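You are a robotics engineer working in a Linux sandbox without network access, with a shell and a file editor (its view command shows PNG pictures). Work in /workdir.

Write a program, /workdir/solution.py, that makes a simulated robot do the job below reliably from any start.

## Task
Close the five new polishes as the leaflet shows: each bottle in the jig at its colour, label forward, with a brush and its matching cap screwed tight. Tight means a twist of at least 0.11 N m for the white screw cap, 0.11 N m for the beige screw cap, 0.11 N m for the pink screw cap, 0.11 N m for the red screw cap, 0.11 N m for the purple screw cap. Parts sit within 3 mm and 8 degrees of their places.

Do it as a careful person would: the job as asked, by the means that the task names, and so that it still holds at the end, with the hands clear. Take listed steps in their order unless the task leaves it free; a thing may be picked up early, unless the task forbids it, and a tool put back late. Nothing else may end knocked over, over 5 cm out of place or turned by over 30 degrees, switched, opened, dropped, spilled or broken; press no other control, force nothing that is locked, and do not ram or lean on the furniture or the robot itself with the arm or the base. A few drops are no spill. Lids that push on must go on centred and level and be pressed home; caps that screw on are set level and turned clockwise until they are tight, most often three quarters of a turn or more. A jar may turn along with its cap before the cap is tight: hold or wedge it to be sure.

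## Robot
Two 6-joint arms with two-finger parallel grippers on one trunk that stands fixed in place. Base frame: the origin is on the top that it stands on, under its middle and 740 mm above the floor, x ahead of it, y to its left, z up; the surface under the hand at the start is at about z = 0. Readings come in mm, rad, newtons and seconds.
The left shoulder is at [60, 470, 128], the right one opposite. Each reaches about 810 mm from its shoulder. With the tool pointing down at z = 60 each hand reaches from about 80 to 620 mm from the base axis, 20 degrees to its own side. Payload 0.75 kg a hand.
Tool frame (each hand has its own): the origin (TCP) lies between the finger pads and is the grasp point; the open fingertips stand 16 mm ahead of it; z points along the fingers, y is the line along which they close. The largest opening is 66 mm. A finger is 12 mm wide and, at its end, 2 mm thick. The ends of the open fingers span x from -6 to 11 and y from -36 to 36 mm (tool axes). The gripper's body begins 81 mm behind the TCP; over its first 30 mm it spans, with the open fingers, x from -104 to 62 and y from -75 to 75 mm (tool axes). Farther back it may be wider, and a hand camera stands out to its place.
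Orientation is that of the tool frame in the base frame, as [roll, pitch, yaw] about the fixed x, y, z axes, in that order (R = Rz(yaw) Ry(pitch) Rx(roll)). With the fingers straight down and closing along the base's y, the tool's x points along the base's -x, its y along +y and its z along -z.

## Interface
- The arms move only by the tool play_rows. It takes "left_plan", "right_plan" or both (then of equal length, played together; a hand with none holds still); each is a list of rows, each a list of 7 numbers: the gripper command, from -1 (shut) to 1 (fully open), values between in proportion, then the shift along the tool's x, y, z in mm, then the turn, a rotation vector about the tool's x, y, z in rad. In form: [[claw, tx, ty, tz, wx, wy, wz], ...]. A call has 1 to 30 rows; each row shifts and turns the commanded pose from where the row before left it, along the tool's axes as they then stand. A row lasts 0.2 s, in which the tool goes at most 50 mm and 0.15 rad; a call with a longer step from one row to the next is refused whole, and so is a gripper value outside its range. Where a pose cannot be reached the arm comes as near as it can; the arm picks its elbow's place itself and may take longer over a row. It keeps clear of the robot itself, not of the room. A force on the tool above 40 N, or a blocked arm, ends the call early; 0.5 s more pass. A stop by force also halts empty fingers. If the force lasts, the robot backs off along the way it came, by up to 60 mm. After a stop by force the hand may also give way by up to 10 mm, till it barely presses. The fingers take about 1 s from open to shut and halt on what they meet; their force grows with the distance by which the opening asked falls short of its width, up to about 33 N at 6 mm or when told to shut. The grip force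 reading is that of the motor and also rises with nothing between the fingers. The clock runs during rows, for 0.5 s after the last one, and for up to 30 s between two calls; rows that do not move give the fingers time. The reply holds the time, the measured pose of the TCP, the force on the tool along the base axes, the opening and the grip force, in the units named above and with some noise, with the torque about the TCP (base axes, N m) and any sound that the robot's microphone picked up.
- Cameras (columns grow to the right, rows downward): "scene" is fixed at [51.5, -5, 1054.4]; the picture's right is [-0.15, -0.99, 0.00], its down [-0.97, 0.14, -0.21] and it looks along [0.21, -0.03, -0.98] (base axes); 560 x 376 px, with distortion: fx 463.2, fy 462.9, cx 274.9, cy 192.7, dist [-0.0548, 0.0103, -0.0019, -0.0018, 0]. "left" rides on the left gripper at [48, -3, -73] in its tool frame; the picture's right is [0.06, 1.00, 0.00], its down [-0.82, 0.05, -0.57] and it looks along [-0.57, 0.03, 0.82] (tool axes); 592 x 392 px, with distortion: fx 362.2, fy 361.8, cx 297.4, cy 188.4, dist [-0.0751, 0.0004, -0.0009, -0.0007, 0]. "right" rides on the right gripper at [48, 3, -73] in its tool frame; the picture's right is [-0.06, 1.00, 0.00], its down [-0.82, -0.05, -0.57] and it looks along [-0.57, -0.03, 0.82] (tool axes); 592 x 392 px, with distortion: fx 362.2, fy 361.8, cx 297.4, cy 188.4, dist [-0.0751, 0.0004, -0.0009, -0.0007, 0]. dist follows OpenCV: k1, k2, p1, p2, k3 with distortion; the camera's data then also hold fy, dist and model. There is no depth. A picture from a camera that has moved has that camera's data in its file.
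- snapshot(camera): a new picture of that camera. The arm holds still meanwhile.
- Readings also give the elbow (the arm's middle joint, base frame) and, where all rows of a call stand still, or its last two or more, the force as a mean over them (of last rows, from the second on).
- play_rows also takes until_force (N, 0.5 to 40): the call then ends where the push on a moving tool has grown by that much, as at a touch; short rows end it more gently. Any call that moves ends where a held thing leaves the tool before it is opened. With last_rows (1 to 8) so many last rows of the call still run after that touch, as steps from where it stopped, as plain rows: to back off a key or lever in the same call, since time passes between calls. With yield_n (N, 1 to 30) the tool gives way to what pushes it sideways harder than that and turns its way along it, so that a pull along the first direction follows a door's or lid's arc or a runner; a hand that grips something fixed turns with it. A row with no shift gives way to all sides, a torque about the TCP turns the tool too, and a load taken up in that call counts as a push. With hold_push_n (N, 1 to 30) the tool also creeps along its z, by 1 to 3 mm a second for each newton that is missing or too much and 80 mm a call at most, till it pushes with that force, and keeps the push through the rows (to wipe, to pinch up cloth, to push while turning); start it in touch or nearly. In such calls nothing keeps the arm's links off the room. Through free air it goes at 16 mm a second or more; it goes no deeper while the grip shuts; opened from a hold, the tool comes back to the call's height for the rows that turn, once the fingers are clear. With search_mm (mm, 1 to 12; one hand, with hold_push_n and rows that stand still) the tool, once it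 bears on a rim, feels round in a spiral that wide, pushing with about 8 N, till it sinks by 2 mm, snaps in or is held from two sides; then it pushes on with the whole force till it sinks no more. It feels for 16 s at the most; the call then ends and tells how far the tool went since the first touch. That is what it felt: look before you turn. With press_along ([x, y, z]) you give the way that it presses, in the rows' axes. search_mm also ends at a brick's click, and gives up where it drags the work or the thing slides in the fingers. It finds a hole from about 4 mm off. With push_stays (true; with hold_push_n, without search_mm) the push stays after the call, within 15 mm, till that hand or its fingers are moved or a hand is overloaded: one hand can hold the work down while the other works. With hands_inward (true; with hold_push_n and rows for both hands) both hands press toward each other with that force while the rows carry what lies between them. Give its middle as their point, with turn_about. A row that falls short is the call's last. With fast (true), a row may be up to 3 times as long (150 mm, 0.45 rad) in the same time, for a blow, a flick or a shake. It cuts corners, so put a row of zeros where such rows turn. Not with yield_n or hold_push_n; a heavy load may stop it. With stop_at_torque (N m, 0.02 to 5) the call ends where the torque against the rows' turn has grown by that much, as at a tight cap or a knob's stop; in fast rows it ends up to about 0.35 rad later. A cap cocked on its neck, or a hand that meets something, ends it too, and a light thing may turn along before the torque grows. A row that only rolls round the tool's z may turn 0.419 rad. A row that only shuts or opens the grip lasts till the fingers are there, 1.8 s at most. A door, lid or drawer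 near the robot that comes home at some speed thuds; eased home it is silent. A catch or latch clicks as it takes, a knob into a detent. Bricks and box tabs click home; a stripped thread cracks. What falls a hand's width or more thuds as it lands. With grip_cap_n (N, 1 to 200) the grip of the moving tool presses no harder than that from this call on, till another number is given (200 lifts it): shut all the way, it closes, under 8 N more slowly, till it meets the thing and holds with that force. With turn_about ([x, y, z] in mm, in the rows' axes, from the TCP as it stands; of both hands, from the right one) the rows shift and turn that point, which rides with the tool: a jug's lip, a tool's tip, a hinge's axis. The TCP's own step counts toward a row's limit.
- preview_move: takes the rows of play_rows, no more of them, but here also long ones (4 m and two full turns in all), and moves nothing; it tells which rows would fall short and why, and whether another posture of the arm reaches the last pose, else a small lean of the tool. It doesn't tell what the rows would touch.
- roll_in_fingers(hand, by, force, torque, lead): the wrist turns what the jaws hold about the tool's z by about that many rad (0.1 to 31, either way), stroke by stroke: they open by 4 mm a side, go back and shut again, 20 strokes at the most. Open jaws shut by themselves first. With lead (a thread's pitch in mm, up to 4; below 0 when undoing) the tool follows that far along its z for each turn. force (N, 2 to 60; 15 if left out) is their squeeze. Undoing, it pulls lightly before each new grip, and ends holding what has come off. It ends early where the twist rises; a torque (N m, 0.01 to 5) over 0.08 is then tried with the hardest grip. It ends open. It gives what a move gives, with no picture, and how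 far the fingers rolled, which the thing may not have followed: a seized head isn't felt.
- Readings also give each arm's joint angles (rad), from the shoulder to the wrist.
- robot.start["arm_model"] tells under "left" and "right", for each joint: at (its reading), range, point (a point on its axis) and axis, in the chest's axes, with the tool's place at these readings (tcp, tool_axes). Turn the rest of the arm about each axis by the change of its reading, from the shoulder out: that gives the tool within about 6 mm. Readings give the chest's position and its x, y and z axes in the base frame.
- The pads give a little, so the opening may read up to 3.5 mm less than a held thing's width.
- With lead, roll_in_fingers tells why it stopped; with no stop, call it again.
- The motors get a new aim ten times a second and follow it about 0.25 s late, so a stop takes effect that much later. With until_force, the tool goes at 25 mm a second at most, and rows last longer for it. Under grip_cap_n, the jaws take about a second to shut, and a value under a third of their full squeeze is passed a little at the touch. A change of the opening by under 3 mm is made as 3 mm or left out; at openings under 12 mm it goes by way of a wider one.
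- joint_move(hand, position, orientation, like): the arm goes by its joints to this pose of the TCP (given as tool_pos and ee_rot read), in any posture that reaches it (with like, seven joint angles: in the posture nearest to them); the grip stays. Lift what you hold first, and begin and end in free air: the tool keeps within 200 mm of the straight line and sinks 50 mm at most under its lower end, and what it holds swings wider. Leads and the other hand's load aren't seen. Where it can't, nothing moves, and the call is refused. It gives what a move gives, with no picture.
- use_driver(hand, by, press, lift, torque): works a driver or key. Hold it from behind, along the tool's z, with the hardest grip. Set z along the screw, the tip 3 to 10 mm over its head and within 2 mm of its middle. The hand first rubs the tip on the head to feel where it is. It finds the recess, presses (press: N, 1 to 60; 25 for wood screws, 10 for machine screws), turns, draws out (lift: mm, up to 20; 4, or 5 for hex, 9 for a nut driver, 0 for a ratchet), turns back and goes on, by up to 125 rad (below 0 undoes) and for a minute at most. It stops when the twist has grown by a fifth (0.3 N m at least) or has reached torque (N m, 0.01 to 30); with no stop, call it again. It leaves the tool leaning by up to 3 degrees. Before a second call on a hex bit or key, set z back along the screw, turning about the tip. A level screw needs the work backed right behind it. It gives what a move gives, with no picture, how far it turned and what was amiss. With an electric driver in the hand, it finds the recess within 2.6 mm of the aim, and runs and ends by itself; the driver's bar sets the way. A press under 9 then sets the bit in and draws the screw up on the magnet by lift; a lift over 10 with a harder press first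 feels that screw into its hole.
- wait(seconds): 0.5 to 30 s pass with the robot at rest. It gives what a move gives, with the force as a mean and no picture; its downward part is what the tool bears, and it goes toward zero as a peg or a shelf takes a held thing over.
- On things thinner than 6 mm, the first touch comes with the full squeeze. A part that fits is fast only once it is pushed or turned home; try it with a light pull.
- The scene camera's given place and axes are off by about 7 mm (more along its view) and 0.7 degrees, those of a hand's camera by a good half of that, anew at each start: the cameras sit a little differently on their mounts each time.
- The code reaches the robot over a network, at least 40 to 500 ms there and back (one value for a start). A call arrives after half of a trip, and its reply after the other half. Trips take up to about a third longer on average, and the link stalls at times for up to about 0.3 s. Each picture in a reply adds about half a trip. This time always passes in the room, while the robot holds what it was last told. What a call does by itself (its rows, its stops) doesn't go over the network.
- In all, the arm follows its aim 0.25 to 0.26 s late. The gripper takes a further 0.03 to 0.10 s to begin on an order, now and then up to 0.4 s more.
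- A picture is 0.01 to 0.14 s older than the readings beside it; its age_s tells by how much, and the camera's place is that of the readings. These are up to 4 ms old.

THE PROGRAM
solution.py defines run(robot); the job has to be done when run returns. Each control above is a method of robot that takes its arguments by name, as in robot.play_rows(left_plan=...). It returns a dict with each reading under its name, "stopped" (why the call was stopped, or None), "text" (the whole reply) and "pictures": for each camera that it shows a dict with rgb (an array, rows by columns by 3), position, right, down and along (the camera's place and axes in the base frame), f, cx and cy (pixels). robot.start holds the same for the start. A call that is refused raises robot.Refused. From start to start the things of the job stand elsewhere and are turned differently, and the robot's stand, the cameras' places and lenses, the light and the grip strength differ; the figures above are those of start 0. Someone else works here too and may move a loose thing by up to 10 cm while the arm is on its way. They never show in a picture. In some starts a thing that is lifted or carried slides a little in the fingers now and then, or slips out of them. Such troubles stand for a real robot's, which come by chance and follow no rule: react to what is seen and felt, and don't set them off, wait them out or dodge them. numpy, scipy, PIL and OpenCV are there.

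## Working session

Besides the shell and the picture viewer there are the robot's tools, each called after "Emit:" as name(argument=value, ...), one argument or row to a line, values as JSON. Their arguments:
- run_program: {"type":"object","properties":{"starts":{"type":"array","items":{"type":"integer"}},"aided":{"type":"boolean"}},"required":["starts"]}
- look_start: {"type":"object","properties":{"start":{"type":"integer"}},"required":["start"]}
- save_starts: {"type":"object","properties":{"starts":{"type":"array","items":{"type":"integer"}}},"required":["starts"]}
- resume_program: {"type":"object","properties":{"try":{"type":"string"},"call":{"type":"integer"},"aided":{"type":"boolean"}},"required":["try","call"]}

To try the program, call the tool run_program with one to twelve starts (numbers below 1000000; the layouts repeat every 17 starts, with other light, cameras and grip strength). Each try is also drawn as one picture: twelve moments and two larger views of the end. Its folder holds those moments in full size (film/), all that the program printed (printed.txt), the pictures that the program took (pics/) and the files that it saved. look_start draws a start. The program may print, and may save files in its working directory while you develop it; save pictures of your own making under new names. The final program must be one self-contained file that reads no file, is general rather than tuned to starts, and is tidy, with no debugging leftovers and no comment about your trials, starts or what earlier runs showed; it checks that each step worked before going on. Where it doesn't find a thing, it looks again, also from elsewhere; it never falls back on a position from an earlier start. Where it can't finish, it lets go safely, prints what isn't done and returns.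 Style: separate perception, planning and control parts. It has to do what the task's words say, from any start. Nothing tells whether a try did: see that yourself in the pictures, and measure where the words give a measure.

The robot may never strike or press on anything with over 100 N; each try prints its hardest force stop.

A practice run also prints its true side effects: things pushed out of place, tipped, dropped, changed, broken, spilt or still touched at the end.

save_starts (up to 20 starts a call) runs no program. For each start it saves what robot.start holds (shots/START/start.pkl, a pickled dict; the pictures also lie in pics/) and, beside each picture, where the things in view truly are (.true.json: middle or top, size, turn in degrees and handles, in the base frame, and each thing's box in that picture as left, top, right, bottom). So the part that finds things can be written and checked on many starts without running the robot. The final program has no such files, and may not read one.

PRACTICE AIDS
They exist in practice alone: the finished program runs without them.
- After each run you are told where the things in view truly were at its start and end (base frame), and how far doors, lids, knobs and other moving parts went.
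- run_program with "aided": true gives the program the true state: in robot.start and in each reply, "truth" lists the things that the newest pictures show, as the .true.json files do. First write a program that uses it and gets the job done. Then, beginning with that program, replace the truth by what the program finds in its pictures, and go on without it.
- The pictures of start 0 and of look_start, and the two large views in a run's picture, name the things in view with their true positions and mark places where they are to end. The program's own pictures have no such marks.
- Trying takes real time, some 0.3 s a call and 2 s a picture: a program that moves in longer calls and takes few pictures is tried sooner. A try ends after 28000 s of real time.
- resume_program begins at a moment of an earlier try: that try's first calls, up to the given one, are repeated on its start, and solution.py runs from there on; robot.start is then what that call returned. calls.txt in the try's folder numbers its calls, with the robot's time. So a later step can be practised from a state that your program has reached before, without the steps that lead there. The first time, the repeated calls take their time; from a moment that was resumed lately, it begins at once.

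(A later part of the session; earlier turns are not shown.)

Emit:
run_program(
  starts=[500,501,502,503,504,505,506,507,508,509,510,511],
)

```text
start 500: the program ran to its end; ended at 1670 s after 956 calls; force stops 0; side effects: none; picture: runs/040_start500/film.png
truly, at the start (base frame, mm): capping jig middle [250.0, 100.0, 12.0], turned -90.0 degrees; square white bottle middle [224.0, 368.0, 34.0], turned -90.0 degrees; polish brush middle [303.0, -94.0, 38.0], turned -90.0 degrees; square beige bottle middle [296.0, 306.0, 34.0], turned -90.0 degrees; polish brush middle [303.0, -131.0, 38.0], turned -90.0 degrees; square pink bottle middle [248.0, 425.0, 34.0], turned 169.0 degrees; polish brush middle [303.0, -168.0, 38.0], turned -90.0 degrees; square red bottle middle [296.0, 368.0, 34.0], turned -90.0 degrees; polish brush middle [303.0, -205.0, 38.0], turned -90.0 degrees; square purple bottle middle [241.0, 317.0, 34.0], turned 115.0 degrees; polish brush middle [303.0, -242.0, 38.0], turned -90.0 degrees; white screw cap middle [150.0, -199.0, 11.0], turned 173.0 degrees; beige screw cap middle [150.0, -49.0, 11.0], turned -162.0 degrees; pink screw cap middle [92.0, -268.0, 11.0], turned -154.0 degrees; red screw cap middle [49.0, -63.0, 11.0], turned -130.0 degrees; purple screw cap middle [259.0, -114.0, 19.0], turned 169.0 degrees
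truly, at the end (base frame, mm): capping jig middle [250.0, 100.0, 12.0], turned -90.0 degrees; square white bottle middle [256.0, 208.0, 36.0], turned -92.0 degrees; square beige bottle middle [256.0, 154.0, 36.0], turned -92.0 degrees; square pink bottle middle [256.0, 100.0, 36.0], turned -92.0 degrees; square red bottle middle [256.0, 46.0, 36.0], turned -92.0 degrees; square purple bottle middle [256.0, -8.0, 36.0], turned -92.0 degrees; white screw cap middle [256.0, 208.0, 65.0], turned -13.0 degrees; beige screw cap middle [256.0, 154.0, 65.0], turned 165.0 degrees; pink screw cap middle [256.0, 100.0, 65.0], turned 113.0 degrees; red screw cap middle [256.0, 46.0, 65.0], turned 168.0 degrees; purple screw cap middle [256.0, -8.0, 65.0], turned 145.0 degrees; bottle board middle [260.0, 368.0, 4.0], turned -90.0 degrees; cap board middle [259.0, -169.0, 27.0], turned -90.0 degrees; swatch display leaflet middle [359.0, -790.0, 153.0], turned -90.0 degrees
white polish: closed
beige polish: closed
pink polish: closed
red polish: closed
purple polish: closed

start 501: the program ran to its end; ended at 1558 s after 903 calls; force stops 0; side effects: none; picture: runs/040_start501/film.png
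truly, at the start (base frame, mm): capping jig middle [250.0, 50.0, 12.0], turned -90.0 degrees; square white bottle middle [224.0, 318.0, 34.0], turned -90.0 degrees; polish brush middle [303.0, -144.0, 38.0], turned -90.0 degrees; square beige bottle middle [307.0, 253.0, 34.0], turned -38.0 degrees; polish brush middle [303.0, -181.0, 38.0], turned -90.0 degrees; square pink bottle middle [224.0, 380.0, 34.0], turned -90.0 degrees; polish brush middle [303.0, -218.0, 38.0], turned -90.0 degrees; square red bottle middle [298.0, 343.0, 34.0], turned 71.0 degrees; polish brush middle [303.0, -255.0, 38.0], turned -90.0 degrees; square purple bottle middle [224.0, 256.0, 34.0], turned -90.0 degrees; polish brush middle [303.0, -292.0, 38.0], turned -90.0 degrees; white screw cap middle [208.0, -258.0, 24.0], turned -90.0 degrees; beige screw cap middle [52.0, -88.0, 11.0], turned -92.0 degrees; pink screw cap middle [227.0, -374.0, 11.0], turned 132.0 degrees; red screw cap middle [126.0, -172.0, 11.0], turned -151.0 degrees; purple screw cap middle [266.0, -205.0, 19.0], turned 115.0 degrees
truly, at the end (base frame, mm): capping jig middle [250.0, 50.0, 12.0], turned -90.0 degrees; square white bottle middle [256.0, 158.0, 36.0], turned -92.0 degrees; square beige bottle middle [256.0, 104.0, 36.0], turned -92.0 degrees; square pink bottle middle [256.0, 50.0, 36.0], turned -91.0 degrees; square red bottle middle [256.0, -4.0, 36.0], turned -92.0 degrees; square purple bottle middle [256.0, -58.0, 36.0], turned -92.0 degrees; white screw cap middle [256.0, 158.0, 65.0], turned 143.0 degrees; beige screw cap middle [256.0, 104.0, 65.0], turned -91.0 degrees; pink screw cap middle [256.0, 50.0, 65.0], turned 169.0 degrees; red screw cap middle [256.0, -4.0, 65.0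], turned -100.0 degrees; purple screw cap middle [256.0, -58.0, 65.0], turned 113.0 degrees; bottle board middle [260.0, 318.0, 4.0], turned -90.0 degrees; cap board middle [259.0, -219.0, 27.0], turned -90.0 degrees; swatch display leaflet middle [359.0, -840.0, 153.0], turned -90.0 degrees
setback: something was moved near the beige bottle
white polish: closed
beige polish: closed
pink polish: closed
red polish: closed
purple polish: closed

start 502: the program ran to its end; ended at 1975 s after 940 calls; force stops 0; side effects: none; picture: runs/040_start502/film.png
truly, at the start (base frame, mm): capping jig middle [324.0, -8.0, 12.0], turned 116.0 degrees; square white bottle middle [274.0, 268.0, 34.0], turned -90.0 degrees; polish brush middle [353.0, -194.0, 38.0], turned -90.0 degrees; square beige bottle middle [346.0, 206.0, 34.0], turned -90.0 degrees; polish brush middle [353.0, -231.0, 38.0], turned -90.0 degrees; square pink bottle middle [274.0, 330.0, 34.0], turned -90.0 degrees; polish brush middle [353.0, -268.0, 38.0], turned -90.0 degrees; square red bottle middle [343.0, 286.0, 34.0], turned -141.0 degrees; polish brush middle [353.0, -305.0, 38.0], turned -90.0 degrees; square purple bottle middle [274.0, 206.0, 34.0], turned -90.0 degrees; polish brush middle [353.0, -342.0, 38.0], turned -90.0 degrees; white screw cap middle [180.0, -401.0, 11.0], turned -141.0 degrees; beige screw cap middle [130.0, -178.0, 11.0], turned -83.0 degrees; pink screw cap middle [314.0, -422.0, 11.0], turned 93.0 degrees; red screw cap middle [211.0, -246.0, 15.0], turned 148.0 degrees; purple screw cap middle [267.0, -287.0, 19.0], turned 15.0 degrees
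truly, at the end (base frame, mm): capping jig middle [325.0, -8.0, 12.0], turned 116.0 degrees; square white bottle middle [366.0, -108.0, 36.0], turned 113.0 degrees; square beige bottle middle [342.0, -60.0, 36.0], turned 113.0 degrees; square pink bottle middle [319.0, -11.0, 36.0], turned 113.0 degrees; square red bottle middle [296.0, 38.0, 36.0], turned 113.0 degrees; square purple bottle middle [273.0, 87.0, 36.0], turned 113.0 degrees; white screw cap middle [366.0, -108.0, 65.0], turned -17.0 degrees; beige screw cap middle [342.0, -60.0, 65.0], turned -108.0 degrees; pink screw cap middle [319.0, -11.0, 65.0], turned 140.0 degrees; red screw cap middle [296.0, 38.0, 65.0], turned -178.0 degrees; purple screw cap middle [273.0, 87.0, 65.0], turned -24.0 degrees; cap board middle [310.0, -268.0, 27.0], turned -90.0 degrees; bottle board middle [310.0, 268.0, 4.0], turned -90.0 degrees
white polish: closed
beige polish: closed
pink polish: closed
red polish: closed
purple polish: closed

start 503: the program ran to its end; ended at 1629 s after 914 calls; force stops 0; side effects: none; picture: runs/040_start503/film.png
truly, at the start (base frame, mm): capping jig middle [250.0, 50.0, 12.0], turned -90.0 degrees; square white bottle middle [240.0, 303.0, 34.0], turned -145.0 degrees; polish brush middle [306.0, -152.0, 38.0], turned -88.0 degrees; square beige bottle middle [289.0, 258.0, 34.0], turned -89.0 degrees; polish brush middle [307.0, -189.0, 38.0], turned -88.0 degrees; square pink bottle middle [215.0, 380.0, 34.0], turned -89.0 degrees; polish brush middle [308.0, -226.0, 38.0], turned -88.0 degrees; square red bottle middle [266.0, 361.0, 34.0], turned -72.0 degrees; polish brush middle [309.0, -263.0, 38.0], turned -88.0 degrees; square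 purple bottle middle [217.0, 256.0, 34.0], turned -89.0 degrees; polish brush middle [310.0, -300.0, 38.0], turned -88.0 degrees; white screw cap middle [213.0, -326.0, 19.0], turned -152.0 degrees; beige screw cap middle [242.0, -152.0, 24.0], turned -88.0 degrees; pink screw cap middle [157.0, -246.0, 11.0], turned 142.0 degrees; red screw cap middle [136.0, -77.0, 11.0], turned 99.0 degrees; purple screw cap middle [266.0, -214.0, 19.0], turned 9.0 degrees
truly, at the end (base frame, mm): capping jig middle [250.0, 50.0, 12.0], turned -90.0 degrees; square white bottle middle [256.0, 158.0, 36.0], turned -92.0 degrees; square beige bottle middle [256.0, 104.0, 36.0], turned -92.0 degrees; square pink bottle middle [256.0, 50.0, 36.0], turned -92.0 degrees; square red bottle middle [256.0, -4.0, 36.0], turned -92.0 degrees; square purple bottle middle [256.0, -58.0, 36.0], turned -91.0 degrees; white screw cap middle [256.0, 158.0, 65.0], turned 172.0 degrees; beige screw cap middle [256.0, 104.0, 65.0], turned 119.0 degrees; pink screw cap middle [256.0, 50.0, 65.0], turned -151.0 degrees; red screw cap middle [256.0, -4.0, 65.0], turned -43.0 degrees; purple screw cap middle [256.0, -58.0, 65.0], turned 116.0 degrees; bottle board middle [252.0, 319.0, 4.0], turned -89.0 degrees; cap board middle [263.0, -229.0, 27.0], turned -88.0 degrees; swatch display leaflet middle [359.0, -840.0, 153.0], turned -90.0 degrees
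setback: something was moved near the beige bottle
white polish: closed
beige polish: closed
pink polish: closed
red polish: closed
purple polish: closed

start 504: the program ran to its end; ended at 1526 s after 906 calls; force stops 0; side effects: none; picture: runs/040_start504/film.png
truly, at the start (base frame, mm): capping jig middle [300.0, -50.0, 12.0], turned -90.0 degrees; square white bottle middle [274.0, 218.0, 34.0], turned -90.0 degrees; polish brush middle [353.0, -238.0, 38.0], turned -89.0 degrees; square beige bottle middle [323.0, 156.0, 34.0], turned -120.0 degrees; polish brush middle [353.0, -275.0, 38.0], turned -89.0 degrees; square pink bottle middle [274.0, 280.0, 34.0], turned -90.0 degrees; polish brush middle [354.0, -312.0, 38.0], turned -89.0 degrees; square red bottle middle [326.0, 235.0, 34.0], turned 139.0 degrees; polish brush middle [354.0, -349.0, 38.0], turned -89.0 degrees; square purple bottle middle [274.0, 156.0, 34.0], turned -90.0 degrees; polish brush middle [355.0, -386.0, 38.0], turned -89.0 degrees; white screw cap middle [285.0, -385.0, 19.0], turned 152.0 degrees; beige screw cap middle [161.0, -175.0, 11.0], turned 133.0 degrees; pink screw cap middle [163.0, -388.0, 11.0], turned 1.0 degrees; red screw cap middle [264.0, -247.0, 19.0], turned -20.0 degrees; purple screw cap middle [306.0, -301.0, 19.0], turned -27.0 degrees
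truly, at the end (base frame, mm): capping jig middle [300.0, -50.0, 12.0], turned -90.0 degrees; square white bottle middle [306.0, 58.0, 36.0], turned -92.0 degrees; square beige bottle middle [306.0, 4.0, 36.0], turned -92.0 degrees; square pink bottle middle [306.0, -50.0, 36.0], turned -92.0 degrees; polish brush middle [306.0, -50.0, 45.0], turned 135.0 degrees; square red bottle middle [306.0, -104.0, 36.0], turned -92.0 degrees; polish brush middle [306.0, 4.0, 45.0], turned 144.0 degrees; square purple bottle middle [306.0, -158.0, 36.0], turned -92.0 degrees; white screw cap middle [306.0, 58.0, 65.0], turned 149.0 degrees; beige screw cap middle [306.0, 4.0, 65.0], turned 118.0 degrees; pink screw cap middle [306.0, -50.0, 65.0], turned 58.0 degrees; red screw cap middle [306.0, -104.0, 65.0], turned 102.0 degrees; purple screw cap middle [306.0, -158.0, 65.0], turned 113.0 degrees; cap board middle [309.0, -314.0, 27.0], turned -89.0 degrees; bottle board middle [310.0, 218.0, 4.0], turned -90.0 degrees
white polish: closed
beige polish: closed
pink polish: closed
red polish: closed
purple polish: closed

start 505: the program ran to its end; ended at 1724 s after 925 calls; force stops 0; side effects: none; picture: runs/040_start505/film.png
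truly, at the start (base frame, mm): capping jig middle [277.0, 39.0, 12.0], turned 19.0 degrees; square white bottle middle [284.0, 304.0, 34.0], turned 82.0 degrees; polish brush middle [353.0, -144.0, 38.0], turned -90.0 degrees; square beige bottle middle [347.0, 265.0, 34.0], turned -84.0 degrees; polish brush middle [353.0, -181.0, 38.0], turned -90.0 degrees; square pink bottle middle [287.0, 381.0, 34.0], turned -114.0 degrees; polish brush middle [353.0, -218.0, 38.0], turned -90.0 degrees; square red bottle middle [340.0, 327.0, 34.0], turned -84.0 degrees; polish brush middle [353.0, -255.0, 38.0], turned -90.0 degrees; square purple bottle middle [275.0, 257.0, 34.0], turned -84.0 degrees; polish brush middle [353.0, -292.0, 38.0], turned -90.0 degrees; white screw cap middle [236.0, -239.0, 19.0], turned -134.0 degrees; beige screw cap middle [196.0, -67.0, 11.0], turned 139.0 degrees; pink screw cap middle [150.0, -324.0, 11.0], turned -8.0 degrees; red screw cap middle [193.0, -152.0, 11.0], turned 168.0 degrees; purple screw cap middle [319.0, -213.0, 19.0], turned 49.0 degrees
truly, at the end (base frame, mm): capping jig middle [277.0, 39.0, 12.0], turned 19.0 degrees; square white bottle middle [173.0, 10.0, 36.0], turned 17.0 degrees; square beige bottle middle [224.0, 27.0, 36.0], turned 17.0 degrees; polish brush middle [224.0, 28.0, 45.0], turned -133.0 degrees; square pink bottle middle [275.0, 45.0, 36.0], turned 16.0 degrees; square red bottle middle [326.0, 62.0, 36.0], turned 17.0 degrees; square purple bottle middle [377.0, 80.0, 36.0], turned 17.0 degrees; white screw cap middle [173.0, 10.0, 65.0], turned 179.0 degrees; beige screw cap middle [224.0, 27.0, 65.0], turned 166.0 degrees; pink screw cap middle [275.0, 45.0, 65.0], turned 162.0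 degrees; red screw cap middle [326.0, 62.0, 65.0], turned -135.0 degrees; purple screw cap middle [377.0, 80.0, 65.0], turned 152.0 degrees; bottle board middle [304.0, 323.0, 4.0], turned -84.0 degrees; cap board middle [308.0, -219.0, 27.0], turned -90.0 degrees; swatch display leaflet middle [409.0, -840.0, 153.0], turned -90.0 degrees
white polish: closed
beige polish: closed
pink polish: closed
red polish: closed
purple polish: closed

start 506: the program ran to its end; ended at 1529 s after 894 calls; force stops 0; side effects: none; picture: runs/040_start506/film.png
truly, at the start (base frame, mm): capping jig middle [275.0, 51.0, 12.0], turned 83.0 degrees; square white bottle middle [247.0, 307.0, 34.0], turned 149.0 degrees; polish brush middle [303.0, -144.0, 38.0], turned -90.0 degrees; square beige bottle middle [296.0, 256.0, 34.0], turned -90.0 degrees; polish brush middle [303.0, -181.0, 38.0], turned -90.0 degrees; square pink bottle middle [224.0, 380.0, 34.0], turned -90.0 degrees; polish brush middle [303.0, -218.0, 38.0], turned -90.0 degrees; square red bottle middle [296.0, 318.0, 34.0], turned -90.0 degrees; polish brush middle [303.0, -255.0, 38.0], turned -90.0 degrees; square purple bottle middle [224.0, 256.0, 34.0], turned -90.0 degrees; polish brush middle [303.0, -292.0, 38.0], turned -90.0 degrees; white screw cap middle [186.0, -284.0, 19.0], turned 42.0 degrees; beige screw cap middle [148.0, -220.0, 11.0], turned -118.0 degrees; pink screw cap middle [134.0, -339.0, 11.0], turned 55.0 degrees; red screw cap middle [221.0, -137.0, 19.0], turned -7.0 degrees; purple screw cap middle [240.0, -218.0, 24.0], turned -90.0 degrees
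truly, at the end (base frame, mm): capping jig middle [275.0, 51.0, 12.0], turned 83.0 degrees; square white bottle middle [256.0, -55.0, 36.0], turned 81.0 degrees; square beige bottle middle [263.0, -1.0, 36.0], turned 81.0 degrees; polish brush middle [263.0, -1.0, 45.0], turned -145.0 degrees; square pink bottle middle [269.0, 52.0, 36.0], turned 83.0 degrees; square red bottle middle [275.0, 106.0, 36.0], turned 81.0 degrees; polish brush middle [268.0, 52.0, 45.0], turned 144.0 degrees; square purple bottle middle [282.0, 159.0, 36.0], turned 81.0 degrees; white screw cap middle [256.0, -55.0, 65.0], turned 137.0 degrees; beige screw cap middle [263.0, -1.0, 65.0], turned -98.0 degrees; pink screw cap middle [269.0, 52.0, 65.0], turned -63.0 degrees; red screw cap middle [275.0, 106.0, 65.0], turned -144.0 degrees; purple screw cap middle [282.0, 159.0, 65.0], turned -41.0 degrees; bottle board middle [260.0, 318.0, 4.0], turned -90.0 degrees; cap board middle [259.0, -219.0, 27.0], turned -90.0 degrees
setback: something was moved near the red cap
white polish: closed
beige polish: closed
pink polish: closed
red polish: closed
purple polish: closed

start 507: the program ran to its end; ended at 1656 s after 931 calls; force stops 0; side effects: none; picture: runs/040_start507/film.png
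truly, at the start (base frame, mm): capping jig middle [200.0, 0.0, 12.0], turned -90.0 degrees; square white bottle middle [179.0, 251.0, 34.0], turned -176.0 degrees; square beige bottle middle [246.0, 206.0, 34.0], turned -90.0 degrees; square pink bottle middle [174.0, 330.0, 34.0], turned -90.0 degrees; square red bottle middle [246.0, 268.0, 34.0], turned -90.0 degrees; square purple bottle middle [174.0, 206.0, 34.0], turned -90.0 degrees; white screw cap middle [291.0, -405.0, 11.0], turned -48.0 degrees; beige screw cap middle [160.0, -184.0, 24.0], turned -97.0 degrees; pink screw cap middle [216.0, -422.0, 11.0], turned 51.0 degrees; red screw cap middle [124.0, -216.0, 24.0], turned -97.0 degrees; purple screw cap middle [166.0, -319.0, 19.0], turned -118.0 degrees; polish batch leaflet middle [432.0, 6.0, 133.0], turned -86.0 degrees; cap board middle [170.0, -262.0, 27.0], turned -97.0 degrees; bottle board middle [210.0, 268.0, 4.0], turned -90.0 degrees
truly, at the end (base frame, mm): capping jig middle [200.0, 0.0, 12.0], turned -90.0 degrees; square white bottle middle [206.0, 108.0, 36.0], turned -93.0 degrees; square beige bottle middle [206.0, 54.0, 36.0], turned -92.0 degrees; square pink bottle middle [206.0, 0.0, 36.0], turned -92.0 degrees; polish brush middle [206.0, 1.0, 45.0], turned -158.0 degrees; square red bottle middle [206.0, -54.0, 36.0], turned -92.0 degrees; polish brush middle [206.0, 54.0, 45.0], turned 71.0 degrees; square purple bottle middle [206.0, -108.0, 36.0], turned -92.0 degrees; white screw cap middle [206.0, 108.0, 65.0], turned -163.0 degrees; beige screw cap middle [206.0, 54.0, 65.0], turned 34.0 degrees; pink screw cap middle [206.0, 0.0, 65.0], turned -142.0 degrees; red screw cap middle [206.0, -54.0, 65.0], turned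 79.0 degrees; purple screw cap middle [206.0, -108.0, 65.0], turned 123.0 degrees; cap board middle [169.0, -263.0, 27.0], turned -98.0 degrees; bottle board middle [210.0, 268.0, 4.0], turned -90.0 degrees
setback: the left arm was stopped: stopped in row 6 (left hand): the held thing left the tool; the commanded pose is now the measured one
setback: the pink bottle did not get to its place
white polish: closed
beige polish: closed
pink polish: closed
red polish: closed
purple polish: closed

start 508: the program ran to its end; ended at 1678 s after 934 calls; force stops 0; side effects: none; picture: runs/040_start508/film.png
truly, at the start (base frame, mm): capping jig middle [235.0, 56.0, 12.0], turned -150.0 degrees; square white bottle middle [224.0, 318.0, 34.0], turned -90.0 degrees; polish brush middle [303.0, -144.0, 38.0], turned -90.0 degrees; square beige bottle middle [276.0, 257.0, 34.0], turned 152.0 degrees; polish brush middle [303.0, -181.0, 38.0], turned -90.0 degrees; square pink bottle middle [245.0, 379.0, 34.0], turned 145.0 degrees; polish brush middle [303.0, -218.0, 38.0], turned -90.0 degrees; square red bottle middle [296.0, 353.0, 34.0], turned 6.0 degrees; polish brush middle [303.0, -255.0, 38.0], turned -90.0 degrees; square purple bottle middle [224.0, 256.0, 34.0], turned -90.0 degrees; polish brush middle [303.0, -292.0, 38.0], turned -90.0 degrees; white screw cap middle [165.0, -235.0, 16.0], turned 155.0 degrees; beige screw cap middle [157.0, -100.0, 11.0], turned 149.0 degrees; pink screw cap middle [90.0, -338.0, 11.0], turned -103.0 degrees; red screw cap middle [271.0, -65.0, 11.0], turned -11.0 degrees; purple screw cap middle [254.0, -181.0, 19.0], turned -49.0 degrees
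truly, at the end (base frame, mm): capping jig middle [235.0, 56.0, 12.0], turned -150.0 degrees; square white bottle middle [331.0, 105.0, 36.0], turned -152.0 degrees; square beige bottle middle [285.0, 78.0, 36.0], turned -152.0 degrees; square pink bottle middle [238.0, 51.0, 36.0], turned -152.0 degrees; square red bottle middle [191.0, 24.0, 36.0], turned -152.0 degrees; square purple bottle middle [145.0, -3.0, 36.0], turned -152.0 degrees; white screw cap middle [331.0, 105.0, 65.0], turned 154.0 degrees; beige screw cap middle [285.0, 78.0, 65.0], turned 161.0 degrees; pink screw cap middle [238.0, 51.0, 65.0], turned -42.0 degrees; red screw cap middle [191.0, 24.0, 65.0], turned -84.0 degrees; purple screw cap middle [145.0, -3.0, 65.0], turned -4.0 degrees; bottle board middle [260.0, 318.0, 4.0], turned -90.0 degrees; cap board middle [260.0, -218.0, 27.0], turned -90.0 degrees; swatch display leaflet middle [359.0, -840.0, 153.0], turned -90.0 degrees
setback: something was moved near the white cap
white polish: closed
beige polish: closed
pink polish: closed
red polish: closed
purple polish: closed

start 509: the program ran to its end; ended at 2058 s after 993 calls; force stops 0; side effects: none; picture: runs/040_start509/film.png
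truly, at the start (base frame, mm): capping jig middle [224.0, 70.0, 12.0], turned -70.0 degrees; square white bottle middle [224.0, 318.0, 34.0], turned -90.0 degrees; polish brush middle [303.0, -144.0, 38.0], turned -90.0 degrees; square beige bottle middle [296.0, 256.0, 34.0], turned -90.0 degrees; polish brush middle [303.0, -181.0, 38.0], turned -90.0 degrees; square pink bottle middle [224.0, 380.0, 34.0], turned -90.0 degrees; polish brush middle [303.0, -218.0, 38.0], turned -90.0 degrees; square red bottle middle [296.0, 318.0, 34.0], turned -90.0 degrees; polish brush middle [303.0, -255.0, 38.0], turned -90.0 degrees; square purple bottle middle [224.0, 256.0, 34.0], turned -90.0 degrees; polish brush middle [303.0, -292.0, 38.0], turned -90.0 degrees; white screw cap middle [195.0, -272.0, 19.0], turned 134.0 degrees; beige screw cap middle [290.0, -83.0, 11.0], turned -13.0 degrees; pink screw cap middle [135.0, -324.0, 11.0], turned -35.0 degrees; red screw cap middle [99.0, -102.0, 11.0], turned 131.0 degrees; purple screw cap middle [270.0, -220.0, 19.0], turned 109.0 degrees
truly, at the end (base frame, mm): capping jig middle [224.0, 70.0, 12.0], turned -70.0 degrees; square white bottle middle [193.0, 173.0, 36.0], turned -72.0 degrees; square beige bottle middle [211.0, 123.0, 36.0], turned -72.0 degrees; square pink bottle middle [230.0, 72.0, 36.0], turned -72.0 degrees; square red bottle middle [249.0, 21.0, 36.0], turned -72.0 degrees; square purple bottle middle [267.0, -29.0, 36.0], turned -72.0 degrees; white screw cap middle [193.0, 173.0, 65.0], turned -136.0 degrees; beige screw cap middle [211.0, 123.0, 65.0], turned 54.0 degrees; pink screw cap middle [230.0, 72.0, 65.0], turned 85.0 degrees; red screw cap middle [249.0, 21.0, 65.0],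 turned -6.0 degrees; purple screw cap middle [267.0, -29.0, 65.0], turned 152.0 degrees; bottle board middle [260.0, 318.0, 4.0], turned -90.0 degrees; cap board middle [258.0, -220.0, 27.0], turned -90.0 degrees; polish batch leaflet middle [479.0, 80.0, 133.0], turned -90.0 degrees
white polish: closed
beige polish: closed
pink polish: closed
red polish: closed
purple polish: closed

start 510: the program ran to its end; ended at 1876 s after 977 calls; force stops 0; side effects: none; picture: runs/040_start510/film.png
truly, at the start (base frame, mm): capping jig middle [300.0, 0.0, 12.0], turned -90.0 degrees; square white bottle middle [274.0, 268.0, 34.0], turned -90.0 degrees; polish brush middle [353.0, -194.0, 38.0], turned -90.0 degrees; square beige bottle middle [346.0, 206.0, 34.0], turned -90.0 degrees; polish brush middle [353.0, -231.0, 38.0], turned -90.0 degrees; square pink bottle middle [299.0, 327.0, 34.0], turned -11.0 degrees; polish brush middle [353.0, -268.0, 38.0], turned -90.0 degrees; square red bottle middle [322.0, 264.0, 34.0], turned -15.0 degrees; polish brush middle [353.0, -305.0, 38.0], turned -90.0 degrees; square purple bottle middle [274.0, 206.0, 34.0], turned -90.0 degrees; polish brush middle [353.0, -342.0, 38.0], turned -90.0 degrees; white screw cap middle [167.0, -364.0, 11.0], turned 11.0 degrees; beige screw cap middle [185.0, -128.0, 11.0], turned 110.0 degrees; pink screw cap middle [354.0, -421.0, 11.0], turned 170.0 degrees; red screw cap middle [166.0, -220.0, 11.0], turned 17.0 degrees; purple screw cap middle [283.0, -280.0, 19.0], turned 10.0 degrees
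truly, at the end (base frame, mm): capping jig middle [300.0, 0.0, 12.0], turned -90.0 degrees; square white bottle middle [306.0, 108.0, 36.0], turned -92.0 degrees; polish brush middle [306.0, -54.0, 45.0], turned 155.0 degrees; square beige bottle middle [306.0, 54.0, 36.0], turned -92.0 degrees; square pink bottle middle [306.0, 0.0, 36.0], turned -92.0 degrees; square red bottle middle [306.0, -54.0, 36.0], turned -92.0 degrees; square purple bottle middle [306.0, -108.0, 36.0], turned -92.0 degrees; polish brush middle [306.0, 0.0, 45.0], turned 162.0 degrees; white screw cap middle [306.0, 108.0, 65.0], turned 176.0 degrees; beige screw cap middle [306.0, 54.0, 65.0], turned -80.0 degrees; pink screw cap middle [306.0, 0.0, 65.0], turned -64.0 degrees; red screw cap middle [306.0, -54.0, 65.0], turned 90.0 degrees; purple screw cap middle [306.0, -108.0, 65.0], turned 132.0 degrees; bottle board middle [310.0, 268.0, 4.0], turned -90.0 degrees; cap board middle [309.0, -269.0, 27.0], turned -90.0 degrees
setback: the brush has slid so far that the hand has no room to set it
setback: the brush cannot be set the way it is held
setback: the brush cannot be set the way it is held
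setback: the brush had to be put down
white polish: closed
beige polish: closed
pink polish: closed
red polish: closed
purple polish: closed

start 511: the program ran to its end; ended at 1818 s after 947 calls; force stops 0; side effects: none; picture: runs/040_start511/film.png
truly, at the start (base frame, mm): capping jig middle [300.0, 0.0, 12.0], turned -90.0 degrees; square white bottle middle [273.0, 267.0, 34.0], turned -80.0 degrees; polish brush middle [353.0, -194.0, 38.0], turned -90.0 degrees; square beige bottle middle [355.0, 219.0, 34.0], turned -80.0 degrees; polish brush middle [353.0, -231.0, 38.0], turned -90.0 degrees; square pink bottle middle [263.0, 328.0, 34.0], turned -80.0 degrees; polish brush middle [353.0, -268.0, 38.0], turned -90.0 degrees; square red bottle middle [319.0, 296.0, 34.0], turned 64.0 degrees; polish brush middle [353.0, -305.0, 38.0], turned -90.0 degrees; square purple bottle middle [284.0, 206.0, 34.0], turned -80.0 degrees; polish brush middle [353.0, -342.0, 38.0], turned -90.0 degrees; white screw cap middle [195.0, -306.0, 11.0], turned -176.0 degrees; beige screw cap middle [214.0, -179.0, 16.0], turned 169.0 degrees; pink screw cap middle [187.0, -362.0, 11.0], turned -67.0 degrees; red screw cap middle [276.0, -178.0, 19.0], turned 51.0 degrees; purple screw cap middle [305.0, -232.0, 19.0], turned -74.0 degrees
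truly, at the end (base frame, mm): capping jig middle [300.0, 0.0, 12.0], turned -90.0 degrees; square white bottle middle [306.0, 108.0, 36.0], turned -92.0 degrees; square beige bottle middle [306.0, 54.0, 36.0], turned -92.0 degrees; square pink bottle middle [306.0, 0.0, 36.0], turned -92.0 degrees; square red bottle middle [306.0, -54.0, 36.0], turned -91.0 degrees; square purple bottle middle [306.0, -108.0, 36.0], turned -92.0 degrees; white screw cap middle [306.0, 108.0, 65.0], turned 78.0 degrees; beige screw cap middle [306.0, 54.0, 65.0], turned 37.0 degrees; pink screw cap middle [306.0, 0.0, 65.0], turned 115.0 degrees; red screw cap middle [306.0, -54.0, 65.0], turned 160.0 degrees; purple screw cap middle [306.0, -108.0, 65.0], turned -127.0 degrees; bottle board middle [309.0, 274.0, 4.0], turned -80.0 degrees; cap board middle [309.0, -269.0, 27.0], turned -90.0 degrees
setback: something was moved near the red cap
setback: something was moved near the purple cap
white polish: closed
beige polish: closed
pink polish: closed
red polish: closed
purple polish: closed
```

View /workdir/runs/040_start510/film.png

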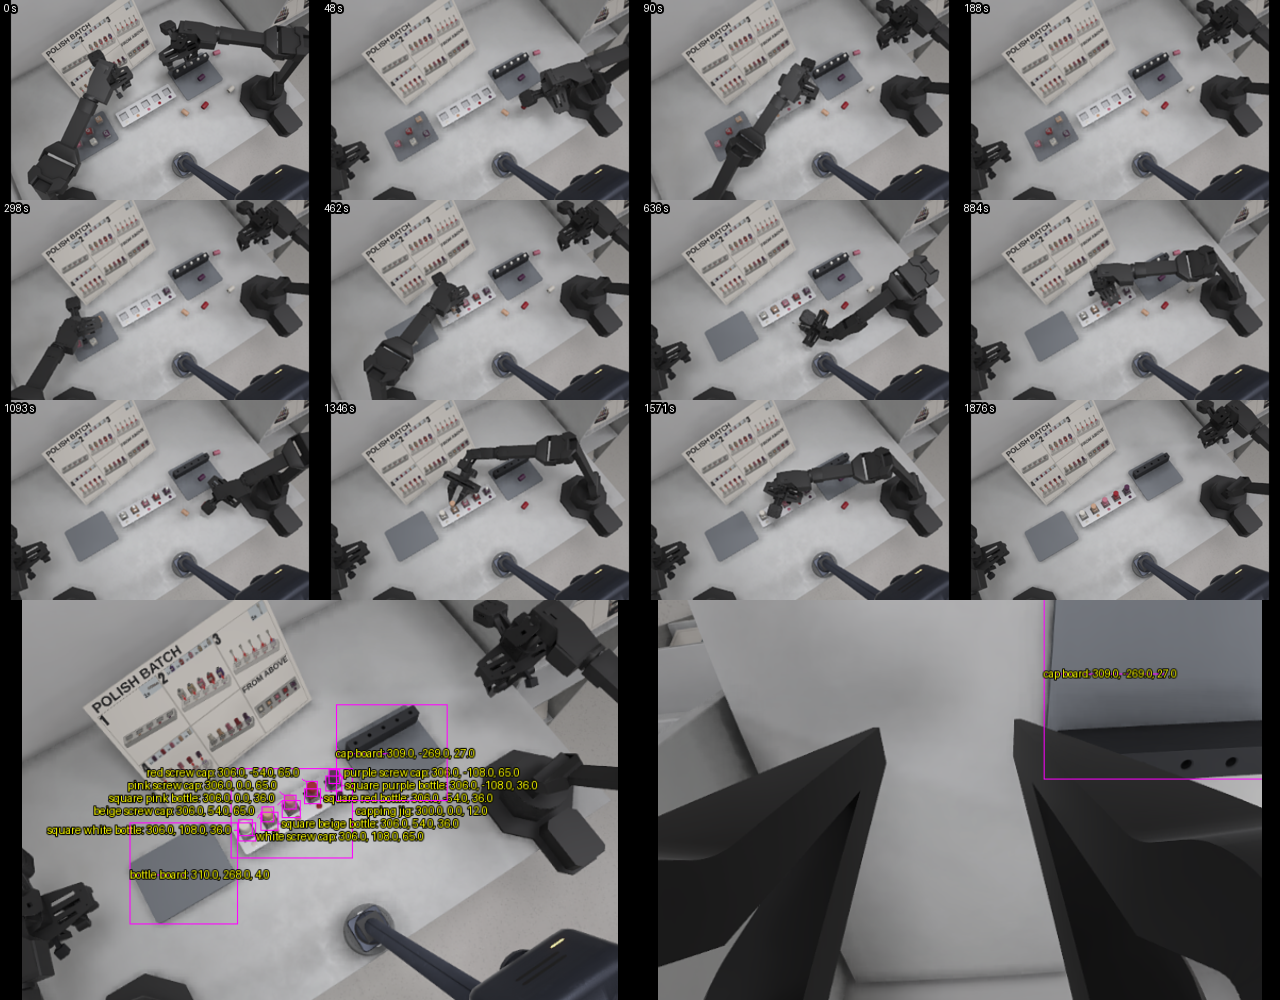

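View /workdir/runs/040_start507/film.png

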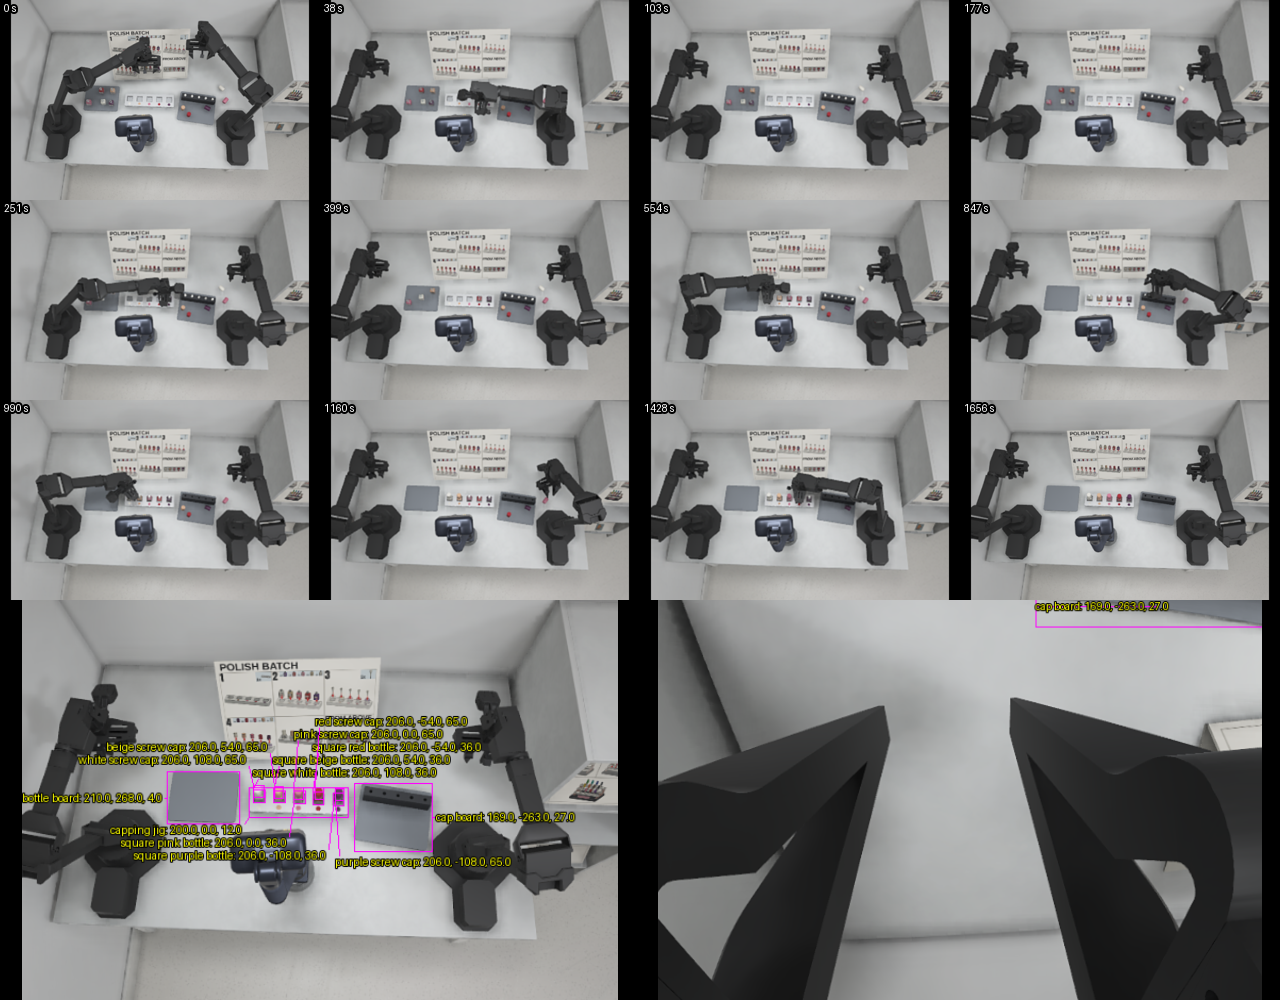

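```bash
cd /workdir/runs; ls 040_start510; head -5 040_start510/calls.txt | cut -c1-200; grep -i -l "leant\|thud\|crack" 040_*/calls.txt 040_*/printed.txt; grep -h -i "stopped" 040_*/calls.txt | sed 's/.*stopped/stopped/; s/[0-9.]\+/N/g' | cut -c1-110 | sort | uniq -c | sort -rn | head; cmp /workdir/solution.py /workdir/dev/solution_final_B.py && echo same
```

```text
calls.txt
film
film.png
pics
printed.txt
solution.py
1 3.5 s play_rows
2 7.0 s play_rows
3 7.3 s snapshot
4 10.1 s play_rows
5 10.4 s snapshot
same
```

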